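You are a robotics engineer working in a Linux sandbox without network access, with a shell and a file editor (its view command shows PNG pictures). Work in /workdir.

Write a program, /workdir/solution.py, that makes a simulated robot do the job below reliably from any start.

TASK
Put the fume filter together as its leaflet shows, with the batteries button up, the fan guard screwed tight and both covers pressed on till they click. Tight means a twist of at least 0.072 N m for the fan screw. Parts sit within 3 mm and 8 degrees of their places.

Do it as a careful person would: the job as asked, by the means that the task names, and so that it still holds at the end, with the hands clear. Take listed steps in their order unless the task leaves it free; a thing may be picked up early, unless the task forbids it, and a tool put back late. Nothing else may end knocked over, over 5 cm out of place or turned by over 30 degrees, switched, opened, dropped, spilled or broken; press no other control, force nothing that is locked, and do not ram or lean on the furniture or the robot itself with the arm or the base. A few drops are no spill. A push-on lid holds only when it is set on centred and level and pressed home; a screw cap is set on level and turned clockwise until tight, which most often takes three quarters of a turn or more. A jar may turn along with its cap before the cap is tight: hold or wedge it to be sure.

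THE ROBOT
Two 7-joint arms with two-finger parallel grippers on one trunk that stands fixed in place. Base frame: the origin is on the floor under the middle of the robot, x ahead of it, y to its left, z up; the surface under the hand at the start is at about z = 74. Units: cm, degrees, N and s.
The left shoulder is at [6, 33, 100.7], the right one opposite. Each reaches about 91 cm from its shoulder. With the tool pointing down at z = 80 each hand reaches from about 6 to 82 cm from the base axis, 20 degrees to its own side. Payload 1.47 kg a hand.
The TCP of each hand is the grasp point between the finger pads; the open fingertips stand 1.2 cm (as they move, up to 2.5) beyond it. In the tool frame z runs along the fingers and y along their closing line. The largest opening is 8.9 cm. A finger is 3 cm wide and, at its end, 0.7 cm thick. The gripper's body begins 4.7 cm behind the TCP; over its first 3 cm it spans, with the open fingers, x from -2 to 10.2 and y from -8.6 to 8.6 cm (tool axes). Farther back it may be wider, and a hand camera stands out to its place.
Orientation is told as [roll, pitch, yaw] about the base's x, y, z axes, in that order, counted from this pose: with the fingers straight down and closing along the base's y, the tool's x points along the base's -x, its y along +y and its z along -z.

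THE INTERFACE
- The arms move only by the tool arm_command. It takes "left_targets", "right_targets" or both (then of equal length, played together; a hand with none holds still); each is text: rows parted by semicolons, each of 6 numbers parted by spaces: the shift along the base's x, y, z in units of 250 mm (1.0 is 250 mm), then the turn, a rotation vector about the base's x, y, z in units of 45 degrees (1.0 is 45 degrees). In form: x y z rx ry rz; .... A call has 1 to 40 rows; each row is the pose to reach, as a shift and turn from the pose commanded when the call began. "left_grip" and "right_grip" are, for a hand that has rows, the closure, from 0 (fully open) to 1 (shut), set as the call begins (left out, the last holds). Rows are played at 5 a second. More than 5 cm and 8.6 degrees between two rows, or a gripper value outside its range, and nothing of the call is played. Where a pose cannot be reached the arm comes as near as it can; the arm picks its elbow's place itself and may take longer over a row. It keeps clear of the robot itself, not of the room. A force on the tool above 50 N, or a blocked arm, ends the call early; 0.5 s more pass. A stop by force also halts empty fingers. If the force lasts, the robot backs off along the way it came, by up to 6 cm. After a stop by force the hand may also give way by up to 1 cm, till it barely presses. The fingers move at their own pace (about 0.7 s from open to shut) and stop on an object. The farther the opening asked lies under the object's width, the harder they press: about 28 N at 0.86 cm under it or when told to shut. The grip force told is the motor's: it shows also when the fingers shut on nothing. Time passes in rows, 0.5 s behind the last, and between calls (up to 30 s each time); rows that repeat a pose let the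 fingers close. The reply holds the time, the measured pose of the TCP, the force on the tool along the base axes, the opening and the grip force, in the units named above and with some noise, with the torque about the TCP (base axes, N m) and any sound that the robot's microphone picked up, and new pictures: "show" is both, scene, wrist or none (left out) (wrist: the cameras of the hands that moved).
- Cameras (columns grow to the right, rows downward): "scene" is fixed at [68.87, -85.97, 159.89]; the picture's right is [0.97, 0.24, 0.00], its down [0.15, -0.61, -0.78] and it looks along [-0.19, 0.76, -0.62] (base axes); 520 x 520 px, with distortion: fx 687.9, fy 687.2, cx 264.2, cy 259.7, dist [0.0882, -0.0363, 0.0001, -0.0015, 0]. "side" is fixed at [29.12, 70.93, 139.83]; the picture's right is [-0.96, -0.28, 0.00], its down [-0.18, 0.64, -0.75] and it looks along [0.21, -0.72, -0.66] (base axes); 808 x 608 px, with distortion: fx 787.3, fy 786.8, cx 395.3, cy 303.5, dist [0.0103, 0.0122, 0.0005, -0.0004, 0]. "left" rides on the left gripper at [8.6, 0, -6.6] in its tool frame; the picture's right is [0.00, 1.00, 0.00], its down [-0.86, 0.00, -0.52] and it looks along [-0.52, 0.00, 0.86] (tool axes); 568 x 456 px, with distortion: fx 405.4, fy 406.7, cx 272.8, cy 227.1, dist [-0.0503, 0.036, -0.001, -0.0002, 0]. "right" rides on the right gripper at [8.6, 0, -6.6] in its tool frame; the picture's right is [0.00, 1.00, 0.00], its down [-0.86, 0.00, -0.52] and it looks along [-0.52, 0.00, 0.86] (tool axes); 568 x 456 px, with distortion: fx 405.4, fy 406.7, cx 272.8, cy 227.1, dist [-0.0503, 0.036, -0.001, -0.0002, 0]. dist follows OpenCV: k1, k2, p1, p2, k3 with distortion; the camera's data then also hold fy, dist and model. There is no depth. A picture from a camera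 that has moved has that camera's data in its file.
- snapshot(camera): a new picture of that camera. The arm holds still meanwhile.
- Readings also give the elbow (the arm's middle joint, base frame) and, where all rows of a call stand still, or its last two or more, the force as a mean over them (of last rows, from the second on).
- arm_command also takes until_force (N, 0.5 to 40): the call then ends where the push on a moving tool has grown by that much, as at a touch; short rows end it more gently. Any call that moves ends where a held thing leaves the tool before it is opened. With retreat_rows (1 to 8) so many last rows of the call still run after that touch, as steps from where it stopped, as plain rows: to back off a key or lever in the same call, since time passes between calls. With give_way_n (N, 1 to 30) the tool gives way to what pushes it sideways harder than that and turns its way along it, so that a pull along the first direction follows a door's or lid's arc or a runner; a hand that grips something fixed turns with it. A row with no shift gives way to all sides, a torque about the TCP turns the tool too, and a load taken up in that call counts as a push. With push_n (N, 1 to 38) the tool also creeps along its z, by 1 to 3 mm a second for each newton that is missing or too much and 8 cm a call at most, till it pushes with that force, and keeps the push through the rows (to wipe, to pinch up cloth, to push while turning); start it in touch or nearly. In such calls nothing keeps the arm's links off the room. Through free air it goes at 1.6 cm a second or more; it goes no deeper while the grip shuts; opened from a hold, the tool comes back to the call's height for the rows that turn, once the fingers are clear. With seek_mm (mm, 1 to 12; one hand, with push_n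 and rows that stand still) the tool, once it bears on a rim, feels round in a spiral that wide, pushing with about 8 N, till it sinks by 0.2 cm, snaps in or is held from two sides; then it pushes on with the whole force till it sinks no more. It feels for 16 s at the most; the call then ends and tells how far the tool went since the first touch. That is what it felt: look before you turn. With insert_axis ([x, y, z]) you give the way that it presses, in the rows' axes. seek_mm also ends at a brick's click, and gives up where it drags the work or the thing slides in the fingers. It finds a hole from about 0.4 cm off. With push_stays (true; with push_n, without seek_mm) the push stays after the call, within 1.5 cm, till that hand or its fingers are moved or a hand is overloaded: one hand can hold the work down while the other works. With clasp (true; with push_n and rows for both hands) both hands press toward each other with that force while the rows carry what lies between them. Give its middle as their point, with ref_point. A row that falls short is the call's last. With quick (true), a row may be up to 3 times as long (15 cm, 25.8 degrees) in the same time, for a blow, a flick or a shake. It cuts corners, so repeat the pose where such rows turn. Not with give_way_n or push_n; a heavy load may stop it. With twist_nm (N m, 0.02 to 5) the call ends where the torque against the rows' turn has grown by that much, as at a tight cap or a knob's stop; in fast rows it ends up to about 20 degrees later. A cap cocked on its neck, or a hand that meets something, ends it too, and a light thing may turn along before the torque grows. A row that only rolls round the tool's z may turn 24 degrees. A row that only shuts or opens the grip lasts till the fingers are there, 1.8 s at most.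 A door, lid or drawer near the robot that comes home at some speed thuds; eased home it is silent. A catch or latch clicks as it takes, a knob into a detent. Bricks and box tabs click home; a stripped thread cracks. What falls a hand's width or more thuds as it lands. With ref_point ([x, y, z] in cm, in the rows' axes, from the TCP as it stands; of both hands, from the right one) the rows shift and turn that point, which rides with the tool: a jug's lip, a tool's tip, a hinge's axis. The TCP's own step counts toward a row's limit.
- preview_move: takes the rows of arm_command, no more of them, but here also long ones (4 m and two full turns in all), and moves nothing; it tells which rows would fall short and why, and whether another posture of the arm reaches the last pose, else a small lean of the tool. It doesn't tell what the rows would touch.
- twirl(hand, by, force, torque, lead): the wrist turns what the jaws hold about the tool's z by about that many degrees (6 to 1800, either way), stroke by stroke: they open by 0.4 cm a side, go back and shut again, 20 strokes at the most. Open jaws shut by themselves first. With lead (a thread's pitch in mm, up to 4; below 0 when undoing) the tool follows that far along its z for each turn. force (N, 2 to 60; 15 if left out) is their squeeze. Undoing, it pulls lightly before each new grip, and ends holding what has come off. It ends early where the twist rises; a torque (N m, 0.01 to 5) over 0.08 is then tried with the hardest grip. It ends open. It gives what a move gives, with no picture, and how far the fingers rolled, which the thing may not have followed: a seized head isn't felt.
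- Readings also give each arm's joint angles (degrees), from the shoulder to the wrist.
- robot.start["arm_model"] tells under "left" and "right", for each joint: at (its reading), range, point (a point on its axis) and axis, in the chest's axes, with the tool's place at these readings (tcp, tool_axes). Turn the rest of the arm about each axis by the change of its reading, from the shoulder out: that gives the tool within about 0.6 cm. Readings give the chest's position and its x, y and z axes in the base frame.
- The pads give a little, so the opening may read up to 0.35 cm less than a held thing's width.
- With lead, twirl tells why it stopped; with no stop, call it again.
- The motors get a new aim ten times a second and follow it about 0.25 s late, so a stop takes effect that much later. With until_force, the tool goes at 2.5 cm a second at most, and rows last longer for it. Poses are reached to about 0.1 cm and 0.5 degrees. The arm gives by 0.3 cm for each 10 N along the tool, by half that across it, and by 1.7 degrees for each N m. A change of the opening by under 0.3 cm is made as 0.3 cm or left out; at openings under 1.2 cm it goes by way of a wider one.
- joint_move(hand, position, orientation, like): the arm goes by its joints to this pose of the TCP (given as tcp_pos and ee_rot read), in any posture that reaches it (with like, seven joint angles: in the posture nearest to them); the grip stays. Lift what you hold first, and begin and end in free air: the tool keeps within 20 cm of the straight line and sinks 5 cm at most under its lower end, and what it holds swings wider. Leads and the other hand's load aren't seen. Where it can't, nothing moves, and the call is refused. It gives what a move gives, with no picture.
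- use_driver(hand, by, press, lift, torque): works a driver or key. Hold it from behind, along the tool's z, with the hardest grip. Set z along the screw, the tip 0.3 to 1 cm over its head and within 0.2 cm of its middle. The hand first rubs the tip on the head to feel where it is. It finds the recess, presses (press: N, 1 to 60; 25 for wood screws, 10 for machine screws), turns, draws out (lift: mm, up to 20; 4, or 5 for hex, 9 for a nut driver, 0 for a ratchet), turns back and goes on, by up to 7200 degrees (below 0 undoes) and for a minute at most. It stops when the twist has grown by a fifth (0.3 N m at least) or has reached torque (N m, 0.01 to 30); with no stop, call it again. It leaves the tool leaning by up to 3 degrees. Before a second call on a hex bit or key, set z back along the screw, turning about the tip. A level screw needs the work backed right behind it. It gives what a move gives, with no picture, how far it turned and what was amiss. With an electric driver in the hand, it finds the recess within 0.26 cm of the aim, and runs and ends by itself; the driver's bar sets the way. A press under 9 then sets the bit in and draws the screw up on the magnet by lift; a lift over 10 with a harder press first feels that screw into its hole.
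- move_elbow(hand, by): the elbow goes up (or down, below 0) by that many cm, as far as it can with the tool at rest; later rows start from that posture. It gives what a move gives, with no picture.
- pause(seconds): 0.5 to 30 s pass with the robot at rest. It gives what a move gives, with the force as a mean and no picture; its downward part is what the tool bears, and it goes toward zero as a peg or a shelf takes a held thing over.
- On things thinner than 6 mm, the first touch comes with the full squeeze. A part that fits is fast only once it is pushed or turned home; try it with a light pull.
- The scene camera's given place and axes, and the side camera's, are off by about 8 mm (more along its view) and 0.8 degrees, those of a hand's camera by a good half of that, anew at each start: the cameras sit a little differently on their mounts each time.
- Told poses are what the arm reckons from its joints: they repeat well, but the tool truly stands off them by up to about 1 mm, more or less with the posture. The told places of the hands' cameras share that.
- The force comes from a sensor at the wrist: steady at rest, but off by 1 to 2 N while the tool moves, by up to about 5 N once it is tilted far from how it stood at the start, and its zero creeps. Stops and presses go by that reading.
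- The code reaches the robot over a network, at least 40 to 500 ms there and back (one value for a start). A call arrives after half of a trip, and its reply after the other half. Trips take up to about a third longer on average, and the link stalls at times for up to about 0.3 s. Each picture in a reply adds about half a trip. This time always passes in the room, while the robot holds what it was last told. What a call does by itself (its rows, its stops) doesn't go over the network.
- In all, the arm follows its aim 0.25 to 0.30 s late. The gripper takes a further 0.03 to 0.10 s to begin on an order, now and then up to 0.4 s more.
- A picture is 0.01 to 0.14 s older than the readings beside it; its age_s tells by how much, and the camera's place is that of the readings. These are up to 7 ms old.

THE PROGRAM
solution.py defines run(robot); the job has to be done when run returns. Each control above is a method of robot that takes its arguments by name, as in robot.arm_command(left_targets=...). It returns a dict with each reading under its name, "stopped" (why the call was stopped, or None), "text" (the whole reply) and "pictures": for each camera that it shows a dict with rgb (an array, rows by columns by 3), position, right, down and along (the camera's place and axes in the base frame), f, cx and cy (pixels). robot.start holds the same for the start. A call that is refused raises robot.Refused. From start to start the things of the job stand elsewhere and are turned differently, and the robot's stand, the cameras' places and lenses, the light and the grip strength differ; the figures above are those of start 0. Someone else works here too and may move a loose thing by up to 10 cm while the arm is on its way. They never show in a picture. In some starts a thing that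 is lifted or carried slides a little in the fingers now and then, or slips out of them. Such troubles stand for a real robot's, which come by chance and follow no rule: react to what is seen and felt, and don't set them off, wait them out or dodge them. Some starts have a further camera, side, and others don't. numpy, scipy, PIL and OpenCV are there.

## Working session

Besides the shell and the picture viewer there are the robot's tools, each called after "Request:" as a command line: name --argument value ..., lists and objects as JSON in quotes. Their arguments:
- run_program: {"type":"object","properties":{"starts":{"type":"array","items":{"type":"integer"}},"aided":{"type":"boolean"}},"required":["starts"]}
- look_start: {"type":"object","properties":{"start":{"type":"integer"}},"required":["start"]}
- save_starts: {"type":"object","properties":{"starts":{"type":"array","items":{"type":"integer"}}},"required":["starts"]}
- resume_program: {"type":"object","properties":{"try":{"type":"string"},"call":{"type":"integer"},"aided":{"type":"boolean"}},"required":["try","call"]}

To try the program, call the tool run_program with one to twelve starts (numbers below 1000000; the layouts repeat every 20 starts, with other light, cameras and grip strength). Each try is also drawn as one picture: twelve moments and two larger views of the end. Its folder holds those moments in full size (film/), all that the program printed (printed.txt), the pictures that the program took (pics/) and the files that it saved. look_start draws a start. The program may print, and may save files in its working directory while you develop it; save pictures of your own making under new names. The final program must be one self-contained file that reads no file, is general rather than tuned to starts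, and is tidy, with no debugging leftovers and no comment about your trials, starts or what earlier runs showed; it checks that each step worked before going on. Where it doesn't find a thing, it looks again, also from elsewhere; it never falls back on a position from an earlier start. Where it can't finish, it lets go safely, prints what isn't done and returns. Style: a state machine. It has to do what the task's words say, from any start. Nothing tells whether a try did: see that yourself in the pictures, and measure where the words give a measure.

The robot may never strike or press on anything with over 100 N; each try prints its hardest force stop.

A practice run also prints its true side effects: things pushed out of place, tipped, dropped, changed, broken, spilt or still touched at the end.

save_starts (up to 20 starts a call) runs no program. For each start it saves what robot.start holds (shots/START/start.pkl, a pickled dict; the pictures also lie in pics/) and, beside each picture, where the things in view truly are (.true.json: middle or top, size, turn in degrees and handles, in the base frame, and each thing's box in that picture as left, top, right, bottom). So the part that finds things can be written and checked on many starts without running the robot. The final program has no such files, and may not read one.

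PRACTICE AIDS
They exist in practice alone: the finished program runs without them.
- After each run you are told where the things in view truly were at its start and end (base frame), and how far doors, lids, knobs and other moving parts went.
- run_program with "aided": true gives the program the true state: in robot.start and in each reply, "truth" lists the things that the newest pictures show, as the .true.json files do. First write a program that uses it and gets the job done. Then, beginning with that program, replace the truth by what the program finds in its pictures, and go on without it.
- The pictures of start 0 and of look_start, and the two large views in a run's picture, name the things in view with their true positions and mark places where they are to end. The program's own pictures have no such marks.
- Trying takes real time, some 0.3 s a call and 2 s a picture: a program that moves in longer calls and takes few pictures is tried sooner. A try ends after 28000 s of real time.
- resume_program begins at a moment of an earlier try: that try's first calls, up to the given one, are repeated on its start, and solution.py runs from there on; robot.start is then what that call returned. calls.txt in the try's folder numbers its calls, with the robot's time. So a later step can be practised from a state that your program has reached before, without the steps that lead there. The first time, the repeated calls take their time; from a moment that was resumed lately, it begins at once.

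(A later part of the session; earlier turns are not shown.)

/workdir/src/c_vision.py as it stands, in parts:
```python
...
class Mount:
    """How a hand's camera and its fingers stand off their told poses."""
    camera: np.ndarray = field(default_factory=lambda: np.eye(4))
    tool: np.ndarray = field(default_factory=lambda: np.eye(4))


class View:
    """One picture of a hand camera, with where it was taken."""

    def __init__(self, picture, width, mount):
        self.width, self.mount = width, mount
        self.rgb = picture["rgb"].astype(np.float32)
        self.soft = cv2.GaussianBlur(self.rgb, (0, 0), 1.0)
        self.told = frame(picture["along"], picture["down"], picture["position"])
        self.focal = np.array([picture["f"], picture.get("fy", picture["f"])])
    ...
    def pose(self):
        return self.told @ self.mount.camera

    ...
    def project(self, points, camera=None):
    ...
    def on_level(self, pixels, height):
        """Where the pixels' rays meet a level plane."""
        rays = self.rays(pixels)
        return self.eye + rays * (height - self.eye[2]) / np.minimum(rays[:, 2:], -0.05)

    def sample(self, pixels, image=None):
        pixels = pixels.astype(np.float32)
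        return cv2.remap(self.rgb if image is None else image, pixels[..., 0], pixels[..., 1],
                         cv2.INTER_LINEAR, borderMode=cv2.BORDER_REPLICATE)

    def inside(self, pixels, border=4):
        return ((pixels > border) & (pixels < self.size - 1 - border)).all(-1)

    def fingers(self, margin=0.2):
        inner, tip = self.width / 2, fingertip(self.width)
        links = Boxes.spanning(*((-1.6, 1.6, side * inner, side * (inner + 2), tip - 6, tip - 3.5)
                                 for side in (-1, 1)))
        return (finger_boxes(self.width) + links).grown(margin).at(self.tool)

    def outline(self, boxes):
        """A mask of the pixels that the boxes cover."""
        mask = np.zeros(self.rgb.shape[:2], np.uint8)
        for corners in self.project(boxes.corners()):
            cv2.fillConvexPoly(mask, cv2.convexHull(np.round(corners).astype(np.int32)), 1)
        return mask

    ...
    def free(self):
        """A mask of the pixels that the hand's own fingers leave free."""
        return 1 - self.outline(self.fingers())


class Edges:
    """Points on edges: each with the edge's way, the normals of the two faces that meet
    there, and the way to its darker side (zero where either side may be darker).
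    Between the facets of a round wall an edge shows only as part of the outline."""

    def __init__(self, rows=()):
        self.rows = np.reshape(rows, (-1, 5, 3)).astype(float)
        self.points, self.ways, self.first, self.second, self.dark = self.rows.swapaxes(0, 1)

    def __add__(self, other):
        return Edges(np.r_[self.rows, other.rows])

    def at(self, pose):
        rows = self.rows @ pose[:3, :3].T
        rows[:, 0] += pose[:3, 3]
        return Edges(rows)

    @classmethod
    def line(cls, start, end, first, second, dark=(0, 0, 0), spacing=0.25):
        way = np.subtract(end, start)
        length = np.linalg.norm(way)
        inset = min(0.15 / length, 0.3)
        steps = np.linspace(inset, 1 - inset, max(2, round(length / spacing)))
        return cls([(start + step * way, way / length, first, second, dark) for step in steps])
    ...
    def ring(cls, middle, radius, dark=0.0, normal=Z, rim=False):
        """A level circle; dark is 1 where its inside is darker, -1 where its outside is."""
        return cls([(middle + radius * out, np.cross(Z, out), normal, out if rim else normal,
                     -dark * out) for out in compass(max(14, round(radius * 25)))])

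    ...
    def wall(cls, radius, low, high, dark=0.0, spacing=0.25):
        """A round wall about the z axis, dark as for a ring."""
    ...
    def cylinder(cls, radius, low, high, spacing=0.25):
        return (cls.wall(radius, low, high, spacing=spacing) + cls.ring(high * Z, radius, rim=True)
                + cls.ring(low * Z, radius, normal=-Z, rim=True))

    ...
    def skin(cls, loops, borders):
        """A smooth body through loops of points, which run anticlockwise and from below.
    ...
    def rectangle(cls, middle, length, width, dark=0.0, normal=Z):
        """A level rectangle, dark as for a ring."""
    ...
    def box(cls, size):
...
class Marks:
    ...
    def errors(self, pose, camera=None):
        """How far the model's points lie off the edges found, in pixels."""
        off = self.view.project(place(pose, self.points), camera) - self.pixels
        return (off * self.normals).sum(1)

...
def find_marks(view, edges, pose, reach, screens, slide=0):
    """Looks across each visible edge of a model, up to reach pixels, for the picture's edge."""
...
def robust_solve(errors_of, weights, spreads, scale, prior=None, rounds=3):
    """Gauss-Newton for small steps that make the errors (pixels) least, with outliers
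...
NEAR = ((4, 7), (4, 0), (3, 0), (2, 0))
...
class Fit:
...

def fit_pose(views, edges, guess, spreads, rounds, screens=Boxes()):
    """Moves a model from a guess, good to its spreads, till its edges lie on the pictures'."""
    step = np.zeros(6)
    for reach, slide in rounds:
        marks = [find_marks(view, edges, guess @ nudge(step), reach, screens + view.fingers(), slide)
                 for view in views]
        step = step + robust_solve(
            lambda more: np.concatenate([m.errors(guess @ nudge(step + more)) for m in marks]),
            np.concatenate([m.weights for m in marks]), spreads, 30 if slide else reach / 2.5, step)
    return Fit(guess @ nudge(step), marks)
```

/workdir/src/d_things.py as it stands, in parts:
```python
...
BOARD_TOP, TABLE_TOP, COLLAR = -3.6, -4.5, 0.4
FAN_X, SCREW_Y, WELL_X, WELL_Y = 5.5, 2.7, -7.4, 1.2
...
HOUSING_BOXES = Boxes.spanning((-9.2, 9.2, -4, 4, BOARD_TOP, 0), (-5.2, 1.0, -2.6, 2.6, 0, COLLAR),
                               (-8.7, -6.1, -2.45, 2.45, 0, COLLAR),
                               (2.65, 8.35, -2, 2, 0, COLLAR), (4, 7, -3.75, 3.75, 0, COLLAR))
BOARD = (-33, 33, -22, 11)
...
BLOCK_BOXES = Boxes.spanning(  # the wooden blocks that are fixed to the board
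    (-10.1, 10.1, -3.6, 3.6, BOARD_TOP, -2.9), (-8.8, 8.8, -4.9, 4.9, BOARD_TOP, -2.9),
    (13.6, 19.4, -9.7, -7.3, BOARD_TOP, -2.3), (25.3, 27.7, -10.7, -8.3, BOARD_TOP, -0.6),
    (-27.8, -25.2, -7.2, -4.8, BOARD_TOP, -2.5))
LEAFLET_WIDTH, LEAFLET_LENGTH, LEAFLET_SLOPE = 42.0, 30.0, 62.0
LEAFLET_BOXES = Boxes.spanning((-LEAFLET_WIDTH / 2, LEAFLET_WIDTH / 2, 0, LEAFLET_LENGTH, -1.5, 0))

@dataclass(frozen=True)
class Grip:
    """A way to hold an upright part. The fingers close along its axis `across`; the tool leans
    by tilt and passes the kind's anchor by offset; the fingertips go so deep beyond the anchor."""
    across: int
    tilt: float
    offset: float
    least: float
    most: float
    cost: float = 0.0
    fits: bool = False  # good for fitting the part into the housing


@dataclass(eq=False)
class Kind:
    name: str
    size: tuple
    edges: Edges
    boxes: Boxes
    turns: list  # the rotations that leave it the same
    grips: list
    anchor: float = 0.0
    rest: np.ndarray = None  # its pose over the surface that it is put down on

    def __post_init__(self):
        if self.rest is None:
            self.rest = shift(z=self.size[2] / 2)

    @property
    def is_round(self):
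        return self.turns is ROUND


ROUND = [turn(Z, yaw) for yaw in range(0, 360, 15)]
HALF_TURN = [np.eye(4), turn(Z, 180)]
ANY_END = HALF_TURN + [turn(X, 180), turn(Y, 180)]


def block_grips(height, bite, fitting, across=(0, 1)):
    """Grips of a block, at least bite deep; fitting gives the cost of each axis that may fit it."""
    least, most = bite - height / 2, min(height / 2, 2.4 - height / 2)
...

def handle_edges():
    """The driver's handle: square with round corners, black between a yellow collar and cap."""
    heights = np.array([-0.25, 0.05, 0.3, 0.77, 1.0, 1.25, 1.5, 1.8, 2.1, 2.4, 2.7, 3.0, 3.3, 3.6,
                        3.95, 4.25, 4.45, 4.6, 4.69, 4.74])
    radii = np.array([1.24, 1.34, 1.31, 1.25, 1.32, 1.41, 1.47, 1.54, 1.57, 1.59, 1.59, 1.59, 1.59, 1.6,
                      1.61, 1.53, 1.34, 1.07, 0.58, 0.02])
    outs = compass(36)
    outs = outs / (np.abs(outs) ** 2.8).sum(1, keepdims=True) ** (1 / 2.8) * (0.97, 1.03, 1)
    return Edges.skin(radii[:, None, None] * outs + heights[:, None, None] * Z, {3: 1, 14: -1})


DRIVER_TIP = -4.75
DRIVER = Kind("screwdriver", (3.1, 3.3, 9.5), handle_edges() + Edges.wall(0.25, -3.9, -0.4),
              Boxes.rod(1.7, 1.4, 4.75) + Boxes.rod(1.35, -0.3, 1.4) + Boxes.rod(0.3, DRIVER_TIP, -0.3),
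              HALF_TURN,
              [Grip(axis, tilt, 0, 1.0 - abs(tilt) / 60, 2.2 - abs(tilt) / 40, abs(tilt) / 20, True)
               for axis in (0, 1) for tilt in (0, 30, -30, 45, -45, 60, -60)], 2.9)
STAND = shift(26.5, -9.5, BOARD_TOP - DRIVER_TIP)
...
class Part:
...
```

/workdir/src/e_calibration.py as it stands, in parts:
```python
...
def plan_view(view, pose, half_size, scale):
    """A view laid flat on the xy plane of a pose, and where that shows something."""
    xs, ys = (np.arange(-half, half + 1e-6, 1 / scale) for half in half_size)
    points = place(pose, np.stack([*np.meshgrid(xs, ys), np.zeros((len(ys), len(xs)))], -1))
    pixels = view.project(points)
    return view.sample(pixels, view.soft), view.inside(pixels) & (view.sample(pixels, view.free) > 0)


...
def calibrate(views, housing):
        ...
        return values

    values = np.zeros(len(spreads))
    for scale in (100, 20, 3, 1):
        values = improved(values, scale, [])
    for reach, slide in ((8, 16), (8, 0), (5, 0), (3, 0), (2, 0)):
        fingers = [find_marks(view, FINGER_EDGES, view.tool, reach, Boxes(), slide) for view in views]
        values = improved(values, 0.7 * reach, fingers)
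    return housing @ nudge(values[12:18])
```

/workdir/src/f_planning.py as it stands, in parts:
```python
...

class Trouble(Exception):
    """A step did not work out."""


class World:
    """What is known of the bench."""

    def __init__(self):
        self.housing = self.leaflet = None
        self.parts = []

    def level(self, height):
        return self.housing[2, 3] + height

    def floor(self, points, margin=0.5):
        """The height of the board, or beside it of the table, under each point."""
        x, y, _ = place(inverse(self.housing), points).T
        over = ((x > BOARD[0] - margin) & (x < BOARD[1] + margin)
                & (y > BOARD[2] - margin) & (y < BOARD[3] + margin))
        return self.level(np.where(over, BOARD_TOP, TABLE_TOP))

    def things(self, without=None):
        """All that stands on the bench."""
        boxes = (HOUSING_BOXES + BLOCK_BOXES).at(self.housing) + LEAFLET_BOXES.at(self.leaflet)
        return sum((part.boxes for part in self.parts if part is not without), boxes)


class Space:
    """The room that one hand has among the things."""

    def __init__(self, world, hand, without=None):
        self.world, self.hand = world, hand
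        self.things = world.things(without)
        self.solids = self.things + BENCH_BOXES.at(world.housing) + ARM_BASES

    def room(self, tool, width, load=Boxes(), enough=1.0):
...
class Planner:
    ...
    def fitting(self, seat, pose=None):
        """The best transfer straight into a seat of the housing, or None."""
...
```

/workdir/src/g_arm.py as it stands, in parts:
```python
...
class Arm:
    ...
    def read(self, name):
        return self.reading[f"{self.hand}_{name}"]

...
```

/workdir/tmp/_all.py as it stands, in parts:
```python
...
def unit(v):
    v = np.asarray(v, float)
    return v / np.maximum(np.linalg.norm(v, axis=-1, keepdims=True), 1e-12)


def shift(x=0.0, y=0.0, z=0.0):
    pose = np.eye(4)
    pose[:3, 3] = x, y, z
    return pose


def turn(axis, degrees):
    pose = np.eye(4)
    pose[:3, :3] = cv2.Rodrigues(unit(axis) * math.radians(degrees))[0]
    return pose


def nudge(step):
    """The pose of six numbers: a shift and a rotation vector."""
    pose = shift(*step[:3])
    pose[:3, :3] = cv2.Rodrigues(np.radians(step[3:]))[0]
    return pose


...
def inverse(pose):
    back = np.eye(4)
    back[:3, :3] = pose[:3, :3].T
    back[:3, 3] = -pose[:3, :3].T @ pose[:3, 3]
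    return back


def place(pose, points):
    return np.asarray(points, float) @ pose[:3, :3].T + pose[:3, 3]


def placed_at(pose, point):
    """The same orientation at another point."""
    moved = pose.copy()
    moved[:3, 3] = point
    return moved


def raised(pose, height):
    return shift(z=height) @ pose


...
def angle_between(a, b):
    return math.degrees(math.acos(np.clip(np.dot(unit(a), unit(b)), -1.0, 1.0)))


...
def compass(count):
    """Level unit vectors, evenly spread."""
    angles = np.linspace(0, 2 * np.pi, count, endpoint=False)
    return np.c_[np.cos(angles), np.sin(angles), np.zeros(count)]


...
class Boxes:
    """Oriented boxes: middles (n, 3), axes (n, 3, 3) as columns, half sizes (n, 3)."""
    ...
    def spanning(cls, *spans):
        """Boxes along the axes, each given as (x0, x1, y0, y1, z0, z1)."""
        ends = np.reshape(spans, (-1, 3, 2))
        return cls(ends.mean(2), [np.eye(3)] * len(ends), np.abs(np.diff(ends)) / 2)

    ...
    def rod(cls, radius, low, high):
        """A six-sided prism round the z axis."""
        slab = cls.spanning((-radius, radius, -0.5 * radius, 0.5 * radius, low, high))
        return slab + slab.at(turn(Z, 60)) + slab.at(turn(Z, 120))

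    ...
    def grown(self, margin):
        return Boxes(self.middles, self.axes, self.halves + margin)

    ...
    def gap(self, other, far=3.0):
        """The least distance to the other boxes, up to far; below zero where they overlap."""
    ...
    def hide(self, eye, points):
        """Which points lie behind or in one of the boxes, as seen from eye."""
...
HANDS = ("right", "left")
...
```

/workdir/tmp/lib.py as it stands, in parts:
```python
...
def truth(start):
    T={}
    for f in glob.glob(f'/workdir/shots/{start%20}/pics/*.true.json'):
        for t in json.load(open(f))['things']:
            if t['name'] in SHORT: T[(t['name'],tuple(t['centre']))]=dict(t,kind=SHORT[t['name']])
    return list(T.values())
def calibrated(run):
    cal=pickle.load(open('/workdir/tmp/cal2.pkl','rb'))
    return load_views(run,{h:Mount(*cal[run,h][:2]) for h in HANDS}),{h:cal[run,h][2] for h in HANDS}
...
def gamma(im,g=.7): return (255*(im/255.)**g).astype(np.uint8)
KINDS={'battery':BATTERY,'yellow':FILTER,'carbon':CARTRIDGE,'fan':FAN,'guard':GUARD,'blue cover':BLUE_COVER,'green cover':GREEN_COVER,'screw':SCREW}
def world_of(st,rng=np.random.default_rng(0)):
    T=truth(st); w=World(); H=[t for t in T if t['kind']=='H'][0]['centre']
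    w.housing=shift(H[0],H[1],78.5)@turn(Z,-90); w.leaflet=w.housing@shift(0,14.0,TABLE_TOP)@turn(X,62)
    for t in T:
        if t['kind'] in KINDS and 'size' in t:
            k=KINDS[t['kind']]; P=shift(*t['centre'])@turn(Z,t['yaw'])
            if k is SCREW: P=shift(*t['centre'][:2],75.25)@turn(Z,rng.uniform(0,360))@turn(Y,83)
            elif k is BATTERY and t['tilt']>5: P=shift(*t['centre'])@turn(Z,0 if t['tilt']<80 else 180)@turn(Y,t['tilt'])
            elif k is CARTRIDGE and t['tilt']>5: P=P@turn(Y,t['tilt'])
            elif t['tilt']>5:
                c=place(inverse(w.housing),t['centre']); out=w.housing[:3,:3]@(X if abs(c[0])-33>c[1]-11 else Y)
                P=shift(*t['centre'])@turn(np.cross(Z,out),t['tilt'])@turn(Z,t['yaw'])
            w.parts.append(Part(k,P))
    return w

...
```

View /workdir/tmp/m.png

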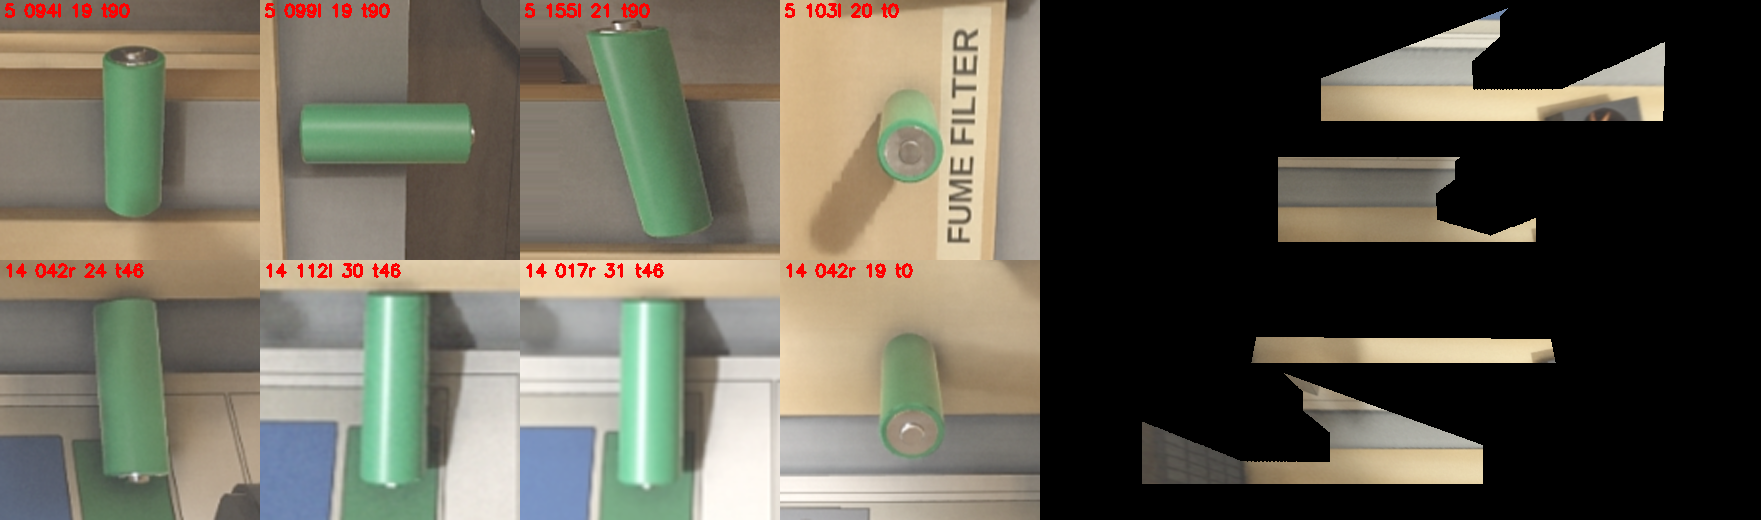

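```bash
cd /workdir; git init -q . 2>/dev/null; printf 'runs\nshots\nstart0\npics\n*.png\n' > .gitignore; git add -A >/dev/null 2>&1; git -c user.name=a -c user.email=a@b commit -qm wip 2>&1 | tail -1
mv src/g_arm.py src/h_arm.py; mv src/f_planning.py src/g_planning.py
python3 - <<'E'
p='src/g_planning.py'; s=open(p).read()
a=s.index('class Trouble'); b=s.index('class Space')
s=s[:a]+s[b:]
open(p,'w').write(s)

p='src/c_vision.py'; s=open(p).read()
s=s.replace('''    """How a hand's camera and its fingers stand off their told poses."""''','''    """How a hand's camera and its fingers stand off their told poses, and the camera's cast."""''')
s=s.replace('''    tool: np.ndarray = field(default_factory=lambda: np.eye(4))
''','''    tool: np.ndarray = field(default_factory=lambda: np.eye(4))
    white: np.ndarray = field(default_factory=lambda: np.zeros(2))
''')
s=s.replace('''        return 1 - self.outline(self.fingers())
''','''        return 1 - self.outline(self.fingers())

    @functools.cached_property
    def tint(self):
        """How much greener and how much bluer than red each pixel is."""
        logs = np.log(self.soft + 4)
        return logs[..., 1:] - logs[..., :1]

    @functools.cached_property
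    def likeness(self):
        """For each colour of the parts, how well each pixel fits it, from 0 to 1."""
        green, blue = np.moveaxis(self.tint - self.mount.white.astype(np.float32), 2, 0)
        light = np.log(self.soft.max(2) + 4)
        light -= np.percentile(light, 75)
        grey = ramp(blue, -0.26, -0.12) * ramp(blue, 0.5, 0.35) * ramp(green - blue, 0.2, 0.1)
        dark = grey * ramp(light, -0.35, -0.65)
        orange = ramp(green, -0.22, -0.34)
        yellow = ramp(blue - 1.3 * green, -0.38, -0.58)
        odd = [np.abs(image - local_median(image)) for image in (blue, light)]
        return {"green": ramp(green - 0.6 * blue, 0.13, 0.24) * ramp(green, 0.08, 0.2),
                "blue": ramp(blue, 0.33, 0.5) * ramp(blue - green, 0.1, 0.25),
                "steel": ramp(blue, 0.04, 0.13) * ramp(blue, 0.5, 0.35) * ramp(green - blue, 0.03, -0.03),
                "yellow": yellow, "dark": dark, "orange": orange,
                "dark or orange": np.maximum(dark, orange), "dark or yellow": np.maximum(dark, yellow),
                "shiny": ramp(odd[0] + 0.3 * odd[1], 0.07, 0.2)}
''')
s=s.replace('''class View:''','''def ramp(values, none, full):
    return np.clip((values - none) / (full - none), 0, 1)


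def local_median(image):
    small = ndimage.median_filter(image[2::4, 2::4], 13, mode="nearest")
    return cv2.resize(small, image.shape[::-1])


class View:''',1)
s=s.replace('''@dataclass
class Marks:''','''def box_skin(size, spacing=0.55):
    """Patches of a box's surface: their middles, and normals as long as their areas."""
    patches = []
    for axis, side in itertools.product(range(3), (-1, 1)):
        counts = [1 if k == axis else max(2, round(size[k] / spacing)) for k in range(3)]
        steps = [[side / 2] if k == axis else (np.arange(n) + 0.5) / n - 0.5 for k, n in enumerate(counts)]
        normal = side * np.eye(3)[axis] * np.prod(size) / size[axis] / np.prod(counts)
        patches += [(np.multiply(step, size), normal) for step in itertools.product(*steps)]
    return np.array(patches)


def round_skin(radius, low, high, spacing=0.45, ends=True):
    """Patches of a cylinder about the z axis, as box_skin gives them."""
    count, outs = max(2, round((high - low) / spacing)), compass(12)
    patches = [(radius * out + z * Z, out * math.pi * radius * (high - low) / (6 * count))
               for z in low + (np.arange(count) + 0.5) * (high - low) / count for out in outs]
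    return np.array(patches + [(0.7 * radius * out + z * Z, side * Z * math.pi * radius ** 2 / 6)
                               for z, side in ((low, -1), (high, 1)) for out in outs[::2] if ends])


@dataclass
class Marks:''')
open(p,'w').write(s)

p='src/d_things.py'; s=open(p).read()
a=s.index('@dataclass(frozen=True)\nclass Grip'); b=s.index('def handle_edges')
s=s[:a]+'''@dataclass(frozen=True)
class Grip:
    """A way to hold an upright part. The fingers close along its axis `across`; the tool leans
    by tilt and passes the kind's anchor by offset; the fingertips go so deep beyond the anchor."""
    across: int
    tilt: float
    offset: float
    least: float
    most: float
    cost: float = 0.0
    fits: bool = False  # good for fitting the part into the housing


@dataclass(eq=False)
class Kind:
    name: str
    count: int
    size: tuple
    colour: str
    edges: Edges
    skin: np.ndarray
    boxes: Boxes
    turns: list  # the rotations that leave it the same
    rests: list  # the rotations in which it stays on a level surface, the handiest first
    grips: list
    anchor: float = 0.0
    tell: Edges = Edges()  # the edges that tell its top from its foot

    @property
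    def is_round(self):
        return self.turns is ROUND

    @functools.cached_property
    def hull(self):
        """The points on which it may rest."""
        return self.edges.points[::1 + len(self.edges.points) // 250]

    def resting(self, rest):
        """Its pose over a level surface on which it rests in this rotation."""
        return raised(rest, -place(rest, self.edges.points)[:, 2].min())


UPRIGHT, FLAT, ON_EDGE, UPSIDE_DOWN = np.eye(4), turn(Y, 90), turn(X, 90), turn(X, 180)
ROUND = [turn(Z, yaw) for yaw in range(0, 360, 15)]
HALF_TURN = [UPRIGHT, turn(Z, 180)]
ANY_END = HALF_TURN + [UPSIDE_DOWN, turn(Y, 180)]


def block_grips(size, bite, fitting, across=(0, 1)):
    """Grips of a block, at least bite deep; fitting gives the cost of each axis that may fit it."""
    least, most = bite - size[2] / 2, min(size[2] / 2, 2.4 - size[2] / 2)
    grips = [Grip(axis, 0, offset, least, most, fitting.get(axis, 0.5) + abs(offset), axis in fitting)
             for axis in across for offset in (0, 0.4, -0.4)]
    for axis, tilt, side in itertools.product(across, (20, 35, 45, 60, 90, 120, 135, 180), (1, -1)):
        lean = math.radians(tilt)
        reach = (abs(math.cos(lean)) * size[2] + math.sin(lean) * size[1 - axis]) / 2
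        grips += [Grip(axis, side * tilt, offset, bite - reach, min(0.6, 3.4 - reach),
                       1 + tilt / 30 + abs(offset)) for offset in (0, 0.6, -0.6)]
    return grips


def block(name, count, size, colour, turns, bite, fitting, marks=Edges(), tell=Edges()):
    rests = [UPRIGHT, FLAT, ON_EDGE] + [UPSIDE_DOWN] * (turns is HALF_TURN)
    return Kind(name, count, size, colour, Edges.box(np.array(size) - 0.02) + marks, box_skin(size),
                Boxes(np.zeros(3), np.eye(3), np.array(size) / 2), turns, rests,
                block_grips(size, bite, fitting), tell=tell)


def cover(name, size, colour):
    hollow = Edges.rectangle(-size[2] / 2 * Z, size[0] - 0.45, size[1] - 0.45, 1, -Z)
    return block(name, 1, size, colour, HALF_TURN, 1.0, {1: 0}, tell=hollow)


def opening_edges(top, *rings):
    """The openings in the top of the fan or its guard."""
    edges = Edges.ring(top * Z, 2.1, 1)
    for radius, dark in rings:
        edges += Edges.ring(top * Z, radius, dark)
    for side in (-1, 1):
        edges += Edges.ring(np.array([0, side * SCREW_Y, top]), 0.305, 1)
    return edges


BATTERY = Kind("battery", 2, (1.8, 1.8, 5.2), "green",
               Edges.cylinder(0.9, -2.57, 2.42) + Edges.ring(2.45 * Z, 0.69),
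               round_skin(0.9, -2.6, 2.45, ends=False), Boxes.rod(0.9, -2.6, 2.6), ROUND,
               [UPRIGHT, FLAT, UPSIDE_DOWN], block_grips((1.8, 1.8, 5.2), 1.0, {1: 0}, (1,)),
               tell=Edges.ring(2.6 * Z, 0.28, rim=True) + Edges.wall(0.28, 2.45, 2.6))
FILTER = block("yellow filter", 1, (1.0, 4.6, 5.2), "yellow", ANY_END, 1.0, {0: 0, 1: 0.6})
FILTER.skin = FILTER.skin[(np.abs(FILTER.skin[:, 0, 1:]) > (1.9, 2.2)).any(1)]  # its frame alone is yellow
CARTRIDGE = block("carbon cartridge", 2, (1.6, 4.6, 5.2), "dark", ANY_END, 1.0, {1: 0})
FAN = block("fan", 1, (5.0, 6.8, 1.4), "dark or orange", HALF_TURN, 0.6, {0: 0, 1: 0.2}, opening_edges(0.7))
GUARD = block("fan guard", 1, (5.6, 7.4, 0.9), "steel", HALF_TURN, 0.45, {0: 0, 1: 0.2},
              opening_edges(0.45, (1.73, -1), (1.5, 1), (1.17, -1), (0.95, 1)))
BLUE_COVER = cover("blue cover", (6.7, 5.7, 2.4), "blue")
GREEN_COVER = cover("green cover", (3.1, 5.4, 2.4), "green")
HEAD, SCREW_TIP = 1.05, -1.3  # the middle of a screw's head and its tip, along the screw
SCREW = Kind("screw", 2, (0.9, 0.9, 2.6), "shiny",
             Edges.cylinder(0.45, 0.82, 1.28, 0.1) + Edges.wall(0.24, -1.2, 0.8, spacing=0.12)
             + Edges.ring(SCREW_TIP * Z, 0.16, normal=-Z, rim=True),
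             np.r_[round_skin(0.45, 0.8, 1.3, 0.2), round_skin(0.24, SCREW_TIP, 0.8, 0.2, False)],
             Boxes.rod(0.45, 0.8, 1.3) + Boxes.rod(0.24, SCREW_TIP, 0.8), ROUND,
             [turn(Y, 84), UPSIDE_DOWN],
             [Grip(1, tilt, -1.17, 0.15, 0.3, abs(tilt - 30) / 20, True) for tilt in (24, 28, 33, 38)]
             + [Grip(1, side * tilt, side * offset, 0.1, 0.47, 1 + abs(tilt - 84) / 20 + abs(offset) / 4)
                for tilt, offset in ((84, 0), (84, 0.8), (84, -0.8), (84, 1.25), (84, -1.25),
                                     (60, -1.1), (105, 1.1), (140, 1.17))
                for side in (1, -1)], HEAD)


'''+s[b:]
a=s.index('DRIVER = Kind'); b=s.index('STAND =')
s=s[:a]+'''DRIVER = Kind("screwdriver", 1, (3.1, 3.3, 9.5), "dark or yellow",
              handle_edges() + Edges.cylinder(0.25, DRIVER_TIP + 0.4, -0.3),
              np.r_[round_skin(1.6, 1.3, 4.6, 0.6), round_skin(1.3, -0.25, 1.3, 0.6, False)],
              Boxes.rod(1.7, 1.4, 4.75) + Boxes.rod(1.35, -0.3, 1.4) + Boxes.rod(0.3, DRIVER_TIP, -0.3),
              HALF_TURN, [turn(Y, 88), turn(X, 88)],
              [Grip(axis, tilt, 0, 1.0 - abs(tilt) / 60, 2.2 - abs(tilt) / 40, abs(tilt) / 20, True)
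               for axis in (0, 1) for tilt in (0, 30, -30, 45, -45, 60, -60)], 2.9)
KINDS = (DRIVER, FAN, BLUE_COVER, GREEN_COVER, GUARD, BATTERY, CARTRIDGE, FILTER, SCREW)  # as searched for
'''+s[b:]
open(p,'w').write(s)

p='src/e_calibration.py'; s=open(p).read()
s=s.replace('''    return housing @ nudge(values[12:18])
''','''    deck = place(housing, [[(x, y, 0) for x in range(-8, 3) for y in (-3.3, 3.3)]])
    mount.white = np.median([marks.view.sample(marks.view.project(deck), marks.view.tint)[0]
                             for marks in seen], (0, 1))
    return housing @ nudge(values[12:18])


def spot_leaflet(views, housing):
    """The pose of the leaflet's foot: the first long edge behind the board. None if there is none."""
    scale, half, found = 10, (36, 3), []
    for yaw in np.arange(-4, 4.1, 0.5):
        strip = housing @ shift(0, 15, TABLE_TOP) @ turn(Z, yaw)
        steps = shown = 0
        for view in views:
            picture, seen = plan_view(view, strip, half, scale)
            shade, seen = np.log(picture.mean(2) + 4), seen[3:] & seen[:-3]
            steps, shown = steps + seen * np.clip(shade[3:] - shade[:-3], -0.15, 0.15), shown + seen
        runs = ndimage.uniform_filter1d(steps / np.maximum(shown, 1), int(LEAFLET_WIDTH * scale), 1, mode="constant")
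        runs *= np.linspace(1.25, 0.75, len(runs))[:, None]
        row, column = np.unravel_index(runs.argmax(), runs.shape)
        found.append((runs.max(), strip @ shift(column / scale - half[0], (row + 1.5) / scale - half[1])))
    strength, foot = max(found, key=lambda entry: entry[0])
    return foot @ turn(X, LEAFLET_SLOPE) if strength > 0.03 else None
''')
open(p,'w').write(s)
E
cat > src/f_search.py <<'E'

# --------------------------------------------------------------------------- finding the parts

class Trouble(Exception):
    """A step did not work out."""


class World:
    """What is known of the bench."""

    def __init__(self):
        self.housing = self.leaflet = None
        self.parts = []

    def level(self, height):
        return self.housing[2, 3] + height

    def fixtures(self, without=None):
        """The blocks, the housing and the parts that are in their seats."""
        return sum((part.boxes for part in self.parts if part.fitted and part is not without),
                   (HOUSING_BOXES + BLOCK_BOXES).at(self.housing))

    def things(self, without=None):
        """All that stands on the bench."""
        boxes = self.fixtures(without) + LEAFLET_BOXES.at(self.leaflet)
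        return sum((part.boxes for part in self.parts if not part.fitted and part is not without), boxes)

    def screens(self, without=None):
        """What may hide a part's edges."""
        return (self.things(without) + Boxes.spanning((*BOARD, -6, BOARD_TOP)).at(self.housing)).grown(-0.08)

    def floor(self, points, without=None, margin=0.0):
        """The height of the table, the board or a fixture under each point."""
        x, y, _ = np.moveaxis(place(inverse(self.housing), points), -1, 0)
        board = Boxes.spanning((*BOARD, -6, BOARD_TOP)).grown(np.array([margin, margin, 0]))
        corners = (self.fixtures(without).at(inverse(self.housing)) + board).corners()
        height = np.full(x.shape, TABLE_TOP)
        for low, high in zip(corners.min(1), corners.max(1)):
            if low[0] < x.max() and high[0] > x.min() and low[1] < y.max() and high[1] > y.min():
                over = (x > low[0]) & (x < high[0]) & (y > low[1]) & (y < high[1])
                height[over] = np.maximum(height[over], high[2])
        return self.level(height)

    def within(self, points):
        """Which points lie on or round the board, and before the leaflet."""
        x, y, _ = np.moveaxis(place(inverse(self.housing), points), -1, 0)
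        along, _, before = np.moveaxis(place(inverse(self.leaflet), points), -1, 0)
        return ((x > BOARD[0] - 12) & (x < BOARD[1] + 14) & (y > BOARD[2] - 12) & (y < BOARD[3] + 12)
                & ((before > 0.1) | (np.abs(along) > LEAFLET_WIDTH / 2 + 1)))


def off_rest(kind, poses):
    """For each of the kind's rests, how many degrees the poses lean from it."""
    ups = np.array([[(rest @ spin)[2, :3] for spin in kind.turns] for rest in kind.rests])
    return np.degrees(np.arccos(np.clip(np.einsum("rsk,...k->...rs", ups, poses[..., 2, :3]).max(-1), -1, 1)))


class Search:
    """Looks for one kind of part in some views: first by colour and outline, then by its edges."""

    def __init__(self, world, kind, views, without=None):
        self.world, self.kind, self.views, self.without = world, kind, views, without
        self.screens = world.screens(without)
        self.random = np.random.default_rng(1)
        self.votes = [self.votes_of(view) for view in views]

    def votes_of(self, view):
        """For each pixel, from -1 to 1, whether it shows such a part; 0 where it cannot tell."""
        colours = set(self.kind.colour.split(" or "))
        alike = sum((part.boxes for part in self.world.parts if part is not self.without
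                     and (self.kind is SCREW or colours & set(part.kind.colour.split(" or ")))),
                    BLOCK_BOXES.at(self.world.housing) if colours & {"orange", "shiny"} else Boxes())
        votes = (2 * view.likeness[self.kind.colour] - 1) * view.free * (1 - view.outline(alike.grown(0.1)))
        return cv2.GaussianBlur(votes.astype(np.float32), (0, 0), 1.0)

    def seeds(self, most):
        """Rays (eye, direction) to the patches of the right colour, the best first."""
        found, span = [], sorted(self.kind.size)[1]
        for view, votes in zip(self.views, self.votes):
            scale = view.focal[0] / (view.eye[2] - self.world.level(BOARD_TOP))
            weight = cv2.GaussianBlur(np.maximum(votes, 0), (0, 0), max(0.3 * span, 0.35) * scale)[::2, ::2]
            peaks = (weight == ndimage.maximum_filter(weight, int(0.5 * span * scale) + 3)) & (weight > 0.08)
            pixels = 2 * np.argwhere(peaks)[:, ::-1]
            if len(pixels):
                points = view.on_level(pixels, self.world.level(BOARD_TOP + 0.5 * min(self.kind.size)))
                found += [entry for entry, inside in zip(zip(weight[peaks], points, itertools.repeat(view.eye)),
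                                                         self.world.within(points)) if inside]
        found.sort(key=lambda entry: -entry[0])
        seeds = []
        for _, point, eye in found:
            if all(np.linalg.norm(point - other) > 0.4 * span + 0.6 for other, _ in seeds):
                seeds.append((point, eye))
        return seeds[:most]

    def settled(self, poses):
        """The poses, each let down till the part rests on something."""
        points = self.kind.hull @ poses[:, :3, :3].swapaxes(1, 2) + poses[:, None, :3, 3]
        poses = poses.copy()
        poses[:, 2, 3] += (self.world.floor(points, self.without) - points[..., 2]).max(1)
        return poses

    def cover(self, poses, chosen):
        """How much of the right colour the part covers at each pose, in cm2 a view."""
        turned = poses[:, :3, :3].swapaxes(1, 2)
        points, normals = self.kind.skin[:, 0] @ turned + poses[:, None, :3, 3], self.kind.skin[:, 1] @ turned
        total = 0
        for k in chosen:
            view = self.views[k]
            pixels = view.project(points)
            areas = np.maximum((normals * unit(view.eye - points)).sum(2), 0) * view.inside(pixels)
            total = total + (areas * view.sample(pixels, self.votes[k])).sum(1)
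        return total / len(chosen) * self.world.within(poses[:, :3, 3])

    def best_views(self, point, most=3):
        """The nearest views that show a point."""
        shown = [k for k, view in enumerate(self.views) if view.inside(view.project(point), 15)
                 and not (view.fingers() + self.screens).hide(view.eye, point[None])[0]]
        return sorted(shown, key=lambda k: np.linalg.norm(self.views[k].eye - point))[:most]

    def guesses(self, point, eye, chosen):
        """The poses near a seed that cover the most colour, for each way that the part may rest."""
        kind, reach = self.kind, min(1.0, max(self.kind.size) / 7)
        found = []
        for rest in kind.rests[:2 if kind.is_round else 3]:
            poses = np.array([turn(Z, yaw) @ rest for yaw in range(0, 360, 10)])
            poses[:, :3, 3] = point
            for _ in range(2):
                poses = self.settled(poses)
                poses[:, :3, 3] = eye + (point - eye) * (poses[:, 2, 3:] - eye[2]) / (point[2] - eye[2])
            for spread in (1.0, 0.7, 0.45, 0.3, 0.15):
                poses = np.repeat(poses, 144 // len(poses), 0)
                noise = self.random.normal(size=(len(poses), 5)) * spread * (np.arange(len(poses)) % 4 > 0)[:, None]
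                noise[::2, 2:4] = 0
                poses[:, :2, 3] += reach * noise[:, :2]
                poses[:, :3, :3] = (Rotation.from_rotvec(noise[:, 2:] * (20, 20, 14), degrees=True).as_matrix()
                                    @ poses[:, :3, :3])
                poses = self.settled(poses)
                merits = self.cover(poses, chosen) * (1 - np.minimum(off_rest(kind, poses).min(1), 10) / 250)
                order = np.argsort(-merits)[:9]
                poses, merit = poses[order], merits[order[0]]
                if merit <= 0:
                    break
            found.append((merit, poses[0]))
        best = max(merit for merit, _ in found)
        return [pose for merit, pose in found if merit > 0.7 * best > 0]

    def fitted(self, guess, views, rounds=NEAR + ((2, 0),)):
        """A guess moved onto the edges in the views; laid level where the part may lie so."""
        kind = self.kind
        origin = placed_at(np.eye(4), guess[:3, 3])
        leaning = fit_pose(views, kind.edges.at(inverse(origin) @ guess), origin,
                           (0.4, 0.4, 0.15, 4, 4, 8), rounds, self.screens)
        leaning.pose = leaning.pose @ inverse(origin) @ guess
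        options = [(leaning.pose, 0.0)]
        nearest = min((rest @ spin for rest in kind.rests for spin in kind.turns),
                      key=lambda rest: angle_between(rest[2, :3], guess[2, :3]))
        return options, nearest

E
python3 - <<'E'
p='/workdir/src/f_search.py'; s=open(p).read()
s=s[:s.index('    def fitted(self')]+'''    def levelled(self, pose):
        """The nearest pose in which the part rests on a level surface."""
        up = min(((rest @ spin)[2, :3] for rest in self.kind.rests for spin in self.kind.turns),
                 key=lambda up: -up @ pose[2, :3])
        if self.kind.is_round:
            up = np.r_[unit(pose[2, :2]) * np.linalg.norm(up[:2]), up[2]]
        way = pose[:3, :3] @ up
        level = turn(np.cross(way, Z) + 1e-9, angle_between(way, Z)) @ pose
        return self.settled(placed_at(level, pose[:3, 3])[None])[0]

    def refined(self, guess, views):
        """A guess moved onto the edges in the views; lying level unless they speak against that."""
        edges, rounds = self.kind.edges, NEAR + ((2, 0),)
        leaning = fit_pose(views, edges, guess, (0.4, 0.4, 0.15, 4, 4, 8), rounds, self.screens)
        if off_rest(self.kind, leaning.pose).min() > 20:
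            return leaning
        level = fit_pose(views, edges, self.levelled(leaning.pose), (0.4, 0.4, 0.01, 0.1, 0.1, 8),
                         rounds, self.screens)
        return level if level.share > leaning.share - 0.1 else leaning

    def merit(self, fit, chosen):
        """How well colour and edges bear a pose out, from 0 to 1."""
        full = np.mean([np.maximum(self.kind.skin[:, 1] @ fit.pose[:3, :3].T
                                   @ unit(self.views[k].eye - fit.pose[:3, 3]), 0).sum() for k in chosen])
        return fit.share * (0.5 + 0.5 * self.cover(fit.pose[None], chosen)[0] / full)

    def around(self, point, eye):
        """The best pose near a seed and its merit."""
        chosen, best = self.best_views(point), (None, 0.0)
        for guess in self.guesses(point, eye, chosen) if chosen else ():
            fit = self.refined(guess, [self.views[k] for k in chosen])
            merit = self.merit(fit, chosen)
            if merit > best[1] and self.kind.boxes.at(fit.pose).grown(-0.2).gap(self.screens) > 0:
                best = (fit.pose, merit)
        return best

    def run(self, most):
        """Poses with their merits, the best first."""
        found = [self.around(*seed) for seed in self.seeds(most)]
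        return sorted((entry for entry in found if entry[0] is not None), key=lambda entry: -entry[1])
'''
open(p,'w').write(s)
p='/workdir/src/c_vision.py'; s=open(p).read()
a=s.index('def fit_pose')
s=s[:a]+'''def fit_pose(views, edges, guess, spreads, rounds, screens=Boxes(), pivot=None):
    """Moves a model from a guess till its edges lie on the pictures'. The guess is good to its
    spreads along and about the axes of pivot: by default the base's axes at the model's middle."""
    pivot = shift(*guess[:3, 3]) if pivot is None else pivot
    local, step = inverse(pivot) @ guess, np.zeros(6)
    for reach, slide in rounds:
        marks = [find_marks(view, edges, pivot @ nudge(step) @ local, reach, screens + view.fingers(), slide)
                 for view in views]
        step = step + robust_solve(
            lambda more: np.concatenate([m.errors(pivot @ nudge(step + more) @ local) for m in marks]),
            np.concatenate([m.weights for m in marks]), spreads, 30 if slide else reach / 2.5, step)
    return Fit(pivot @ nudge(step) @ local, marks)

'''
open(p,'w').write(s)
p='/workdir/tmp/lib.py'; s=open(p).read()
s=s.replace("KINDS={'battery'","KIND={'driver':DRIVER,'battery'").replace("if t['kind'] in KINDS and 'size' in t:","if t['kind'] in KIND and 'size' in t and t['kind']!='driver':").replace("k=KINDS[t['kind']]","k=KIND[t['kind']]")
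open(p,'w').write(s)
E
cd tmp; cat > t_f6.py <<'E'
from lib import *
import time
for st in map(int,sys.argv[1:]):
    V,H=calibrated(f'008_start{st}')
    w=World(); w.housing=H['right']
    S=[]
    for h in HANDS:
        vs=[v for v in V if v.hand==h]; S+=[v for v in vs if abs(v.eye[2]-107.9)<.4]
        deck=place(H[h],[[(x,y,0) for x in range(-8,3) for y in (-3.3,3.3)]])
        vs[0].mount.white=np.median([v.sample(v.project(deck),v.tint)[0] for v in vs[:10] if v.inside(v.project(deck)).all()],(0,1))
    t0=time.time(); w.leaflet=spot_leaflet(S,w.housing); L=inverse(w.housing)@w.leaflet; print(st,len(S),'leaflet',L[:3,3],np.degrees(np.arctan2(L[1,0],L[0,0])),round(time.time()-t0,1))
    w.parts.append(Part(DRIVER,w.housing@STAND,True)); T=truth(st)
    for k in KINDS[1:]:
        t0=time.time(); R=Search(w,k,S).run(14 if k is SCREW else 6); out=[]; n=0
        for P,m in R:
            if any(Part(k,P).boxes.grown(-.1).gap(p.boxes)<0 for p in w.parts): continue
            t=min((t for t in T if KIND.get(t['kind']) is k),key=lambda t:np.linalg.norm(P[:3,3]-t['centre']))
            out.append(f"[{m:.2f} d={np.linalg.norm(P[:3,3]-t['centre']):.2f} tilt {angle_between(P[:3,2],Z):.0f}/{t.get('tilt')}]")
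            if n<k.count: w.parts.append(Part(k,P)); n+=1
        print('  ',k.name,*out[:k.count+2],round(time.time()-t0,1))
E
python3 t_f6.py 5 14 18
```

```text
bash: line 103: git: command not found
5 4 leaflet [-0.497 15.159 -4.5  ] -1.0000000000000007 0.3
   fan [0.44 d=7.30 tilt 84/0] [0.35 d=31.88 tilt 88/0] [0.33 d=28.85 tilt 84/0] 1.3
   blue cover [0.50 d=0.80 tilt 0/0] 0.2
   green cover 0.0
   fan guard [0.19 d=8.50 tilt 160/0] [0.16 d=23.24 tilt 31/0] [0.10 d=14.85 tilt 180/0] 0.7
   battery 0.0
   carbon cartridge [0.44 d=15.91 tilt 98/0] [0.36 d=6.76 tilt 92/0] 0.7
   yellow filter 0.0
   screw [0.58 d=9.65 tilt 142/83] [0.52 d=28.46 tilt 84/83] [0.49 d=13.25 tilt 84/83] [0.45 d=25.82 tilt 125/83] 1.8
14 4 leaflet [-0.2  14.05 -4.5 ] 3.329622410996813e-16 0.3
   fan [0.72 d=0.07 tilt 0/0] [0.43 d=30.24 tilt 75/0] [0.37 d=29.95 tilt 75/0] 1.6
   blue cover 0.0
   green cover 0.2
   fan guard [0.37 d=27.41 tilt 148/0] [0.31 d=30.32 tilt 123/0] [0.16 d=18.49 tilt 154/0] 1.4
   battery [0.83 d=0.31 tilt 125/46] [0.59 d=0.07 tilt 0/0] 0.2
   carbon cartridge [0.80 d=0.06 tilt 0/0] [0.72 d=0.05 tilt 0/0] [0.25 d=20.19 tilt 90/0] [0.15 d=26.96 tilt 31/0] 0.9
   yellow filter 0.0
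   screw [0.54 d=23.04 tilt 137/83] [0.34 d=35.42 tilt 84/83] [0.34 d=20.66 tilt 137/83] [0.34 d=22.20 tilt 63/83] 1.0Traceback (most recent call last):
  File "/workdir/tmp/t_f6.py", line 11, in <module>
    t0=time.time(); w.leaflet=spot_leaflet(S,w.housing); L=inverse(w.housing)@w.leaflet; print(st,len(S),'leaflet',L[:3,3],np.degrees(np.arctan2(L[1,0],L[0,0])),round(time.time()-t0,1))
                              ~~~~~~~~~~~~^^^^^^^^^^^^^
  File "/workdir/tmp/_all.py", line 881, in spot_leaflet
    runs = ndimage.uniform_filter1d(steps / np.maximum(shown, 1), int(LEAFLET_WIDTH * scale), 1, mode="constant")
    axis = normalize_axis_index(axis, input.ndim)
    raise AxisError(msg)
numpy.exceptions.AxisError: axis 1 is out of bounds for array of dimension 0
```

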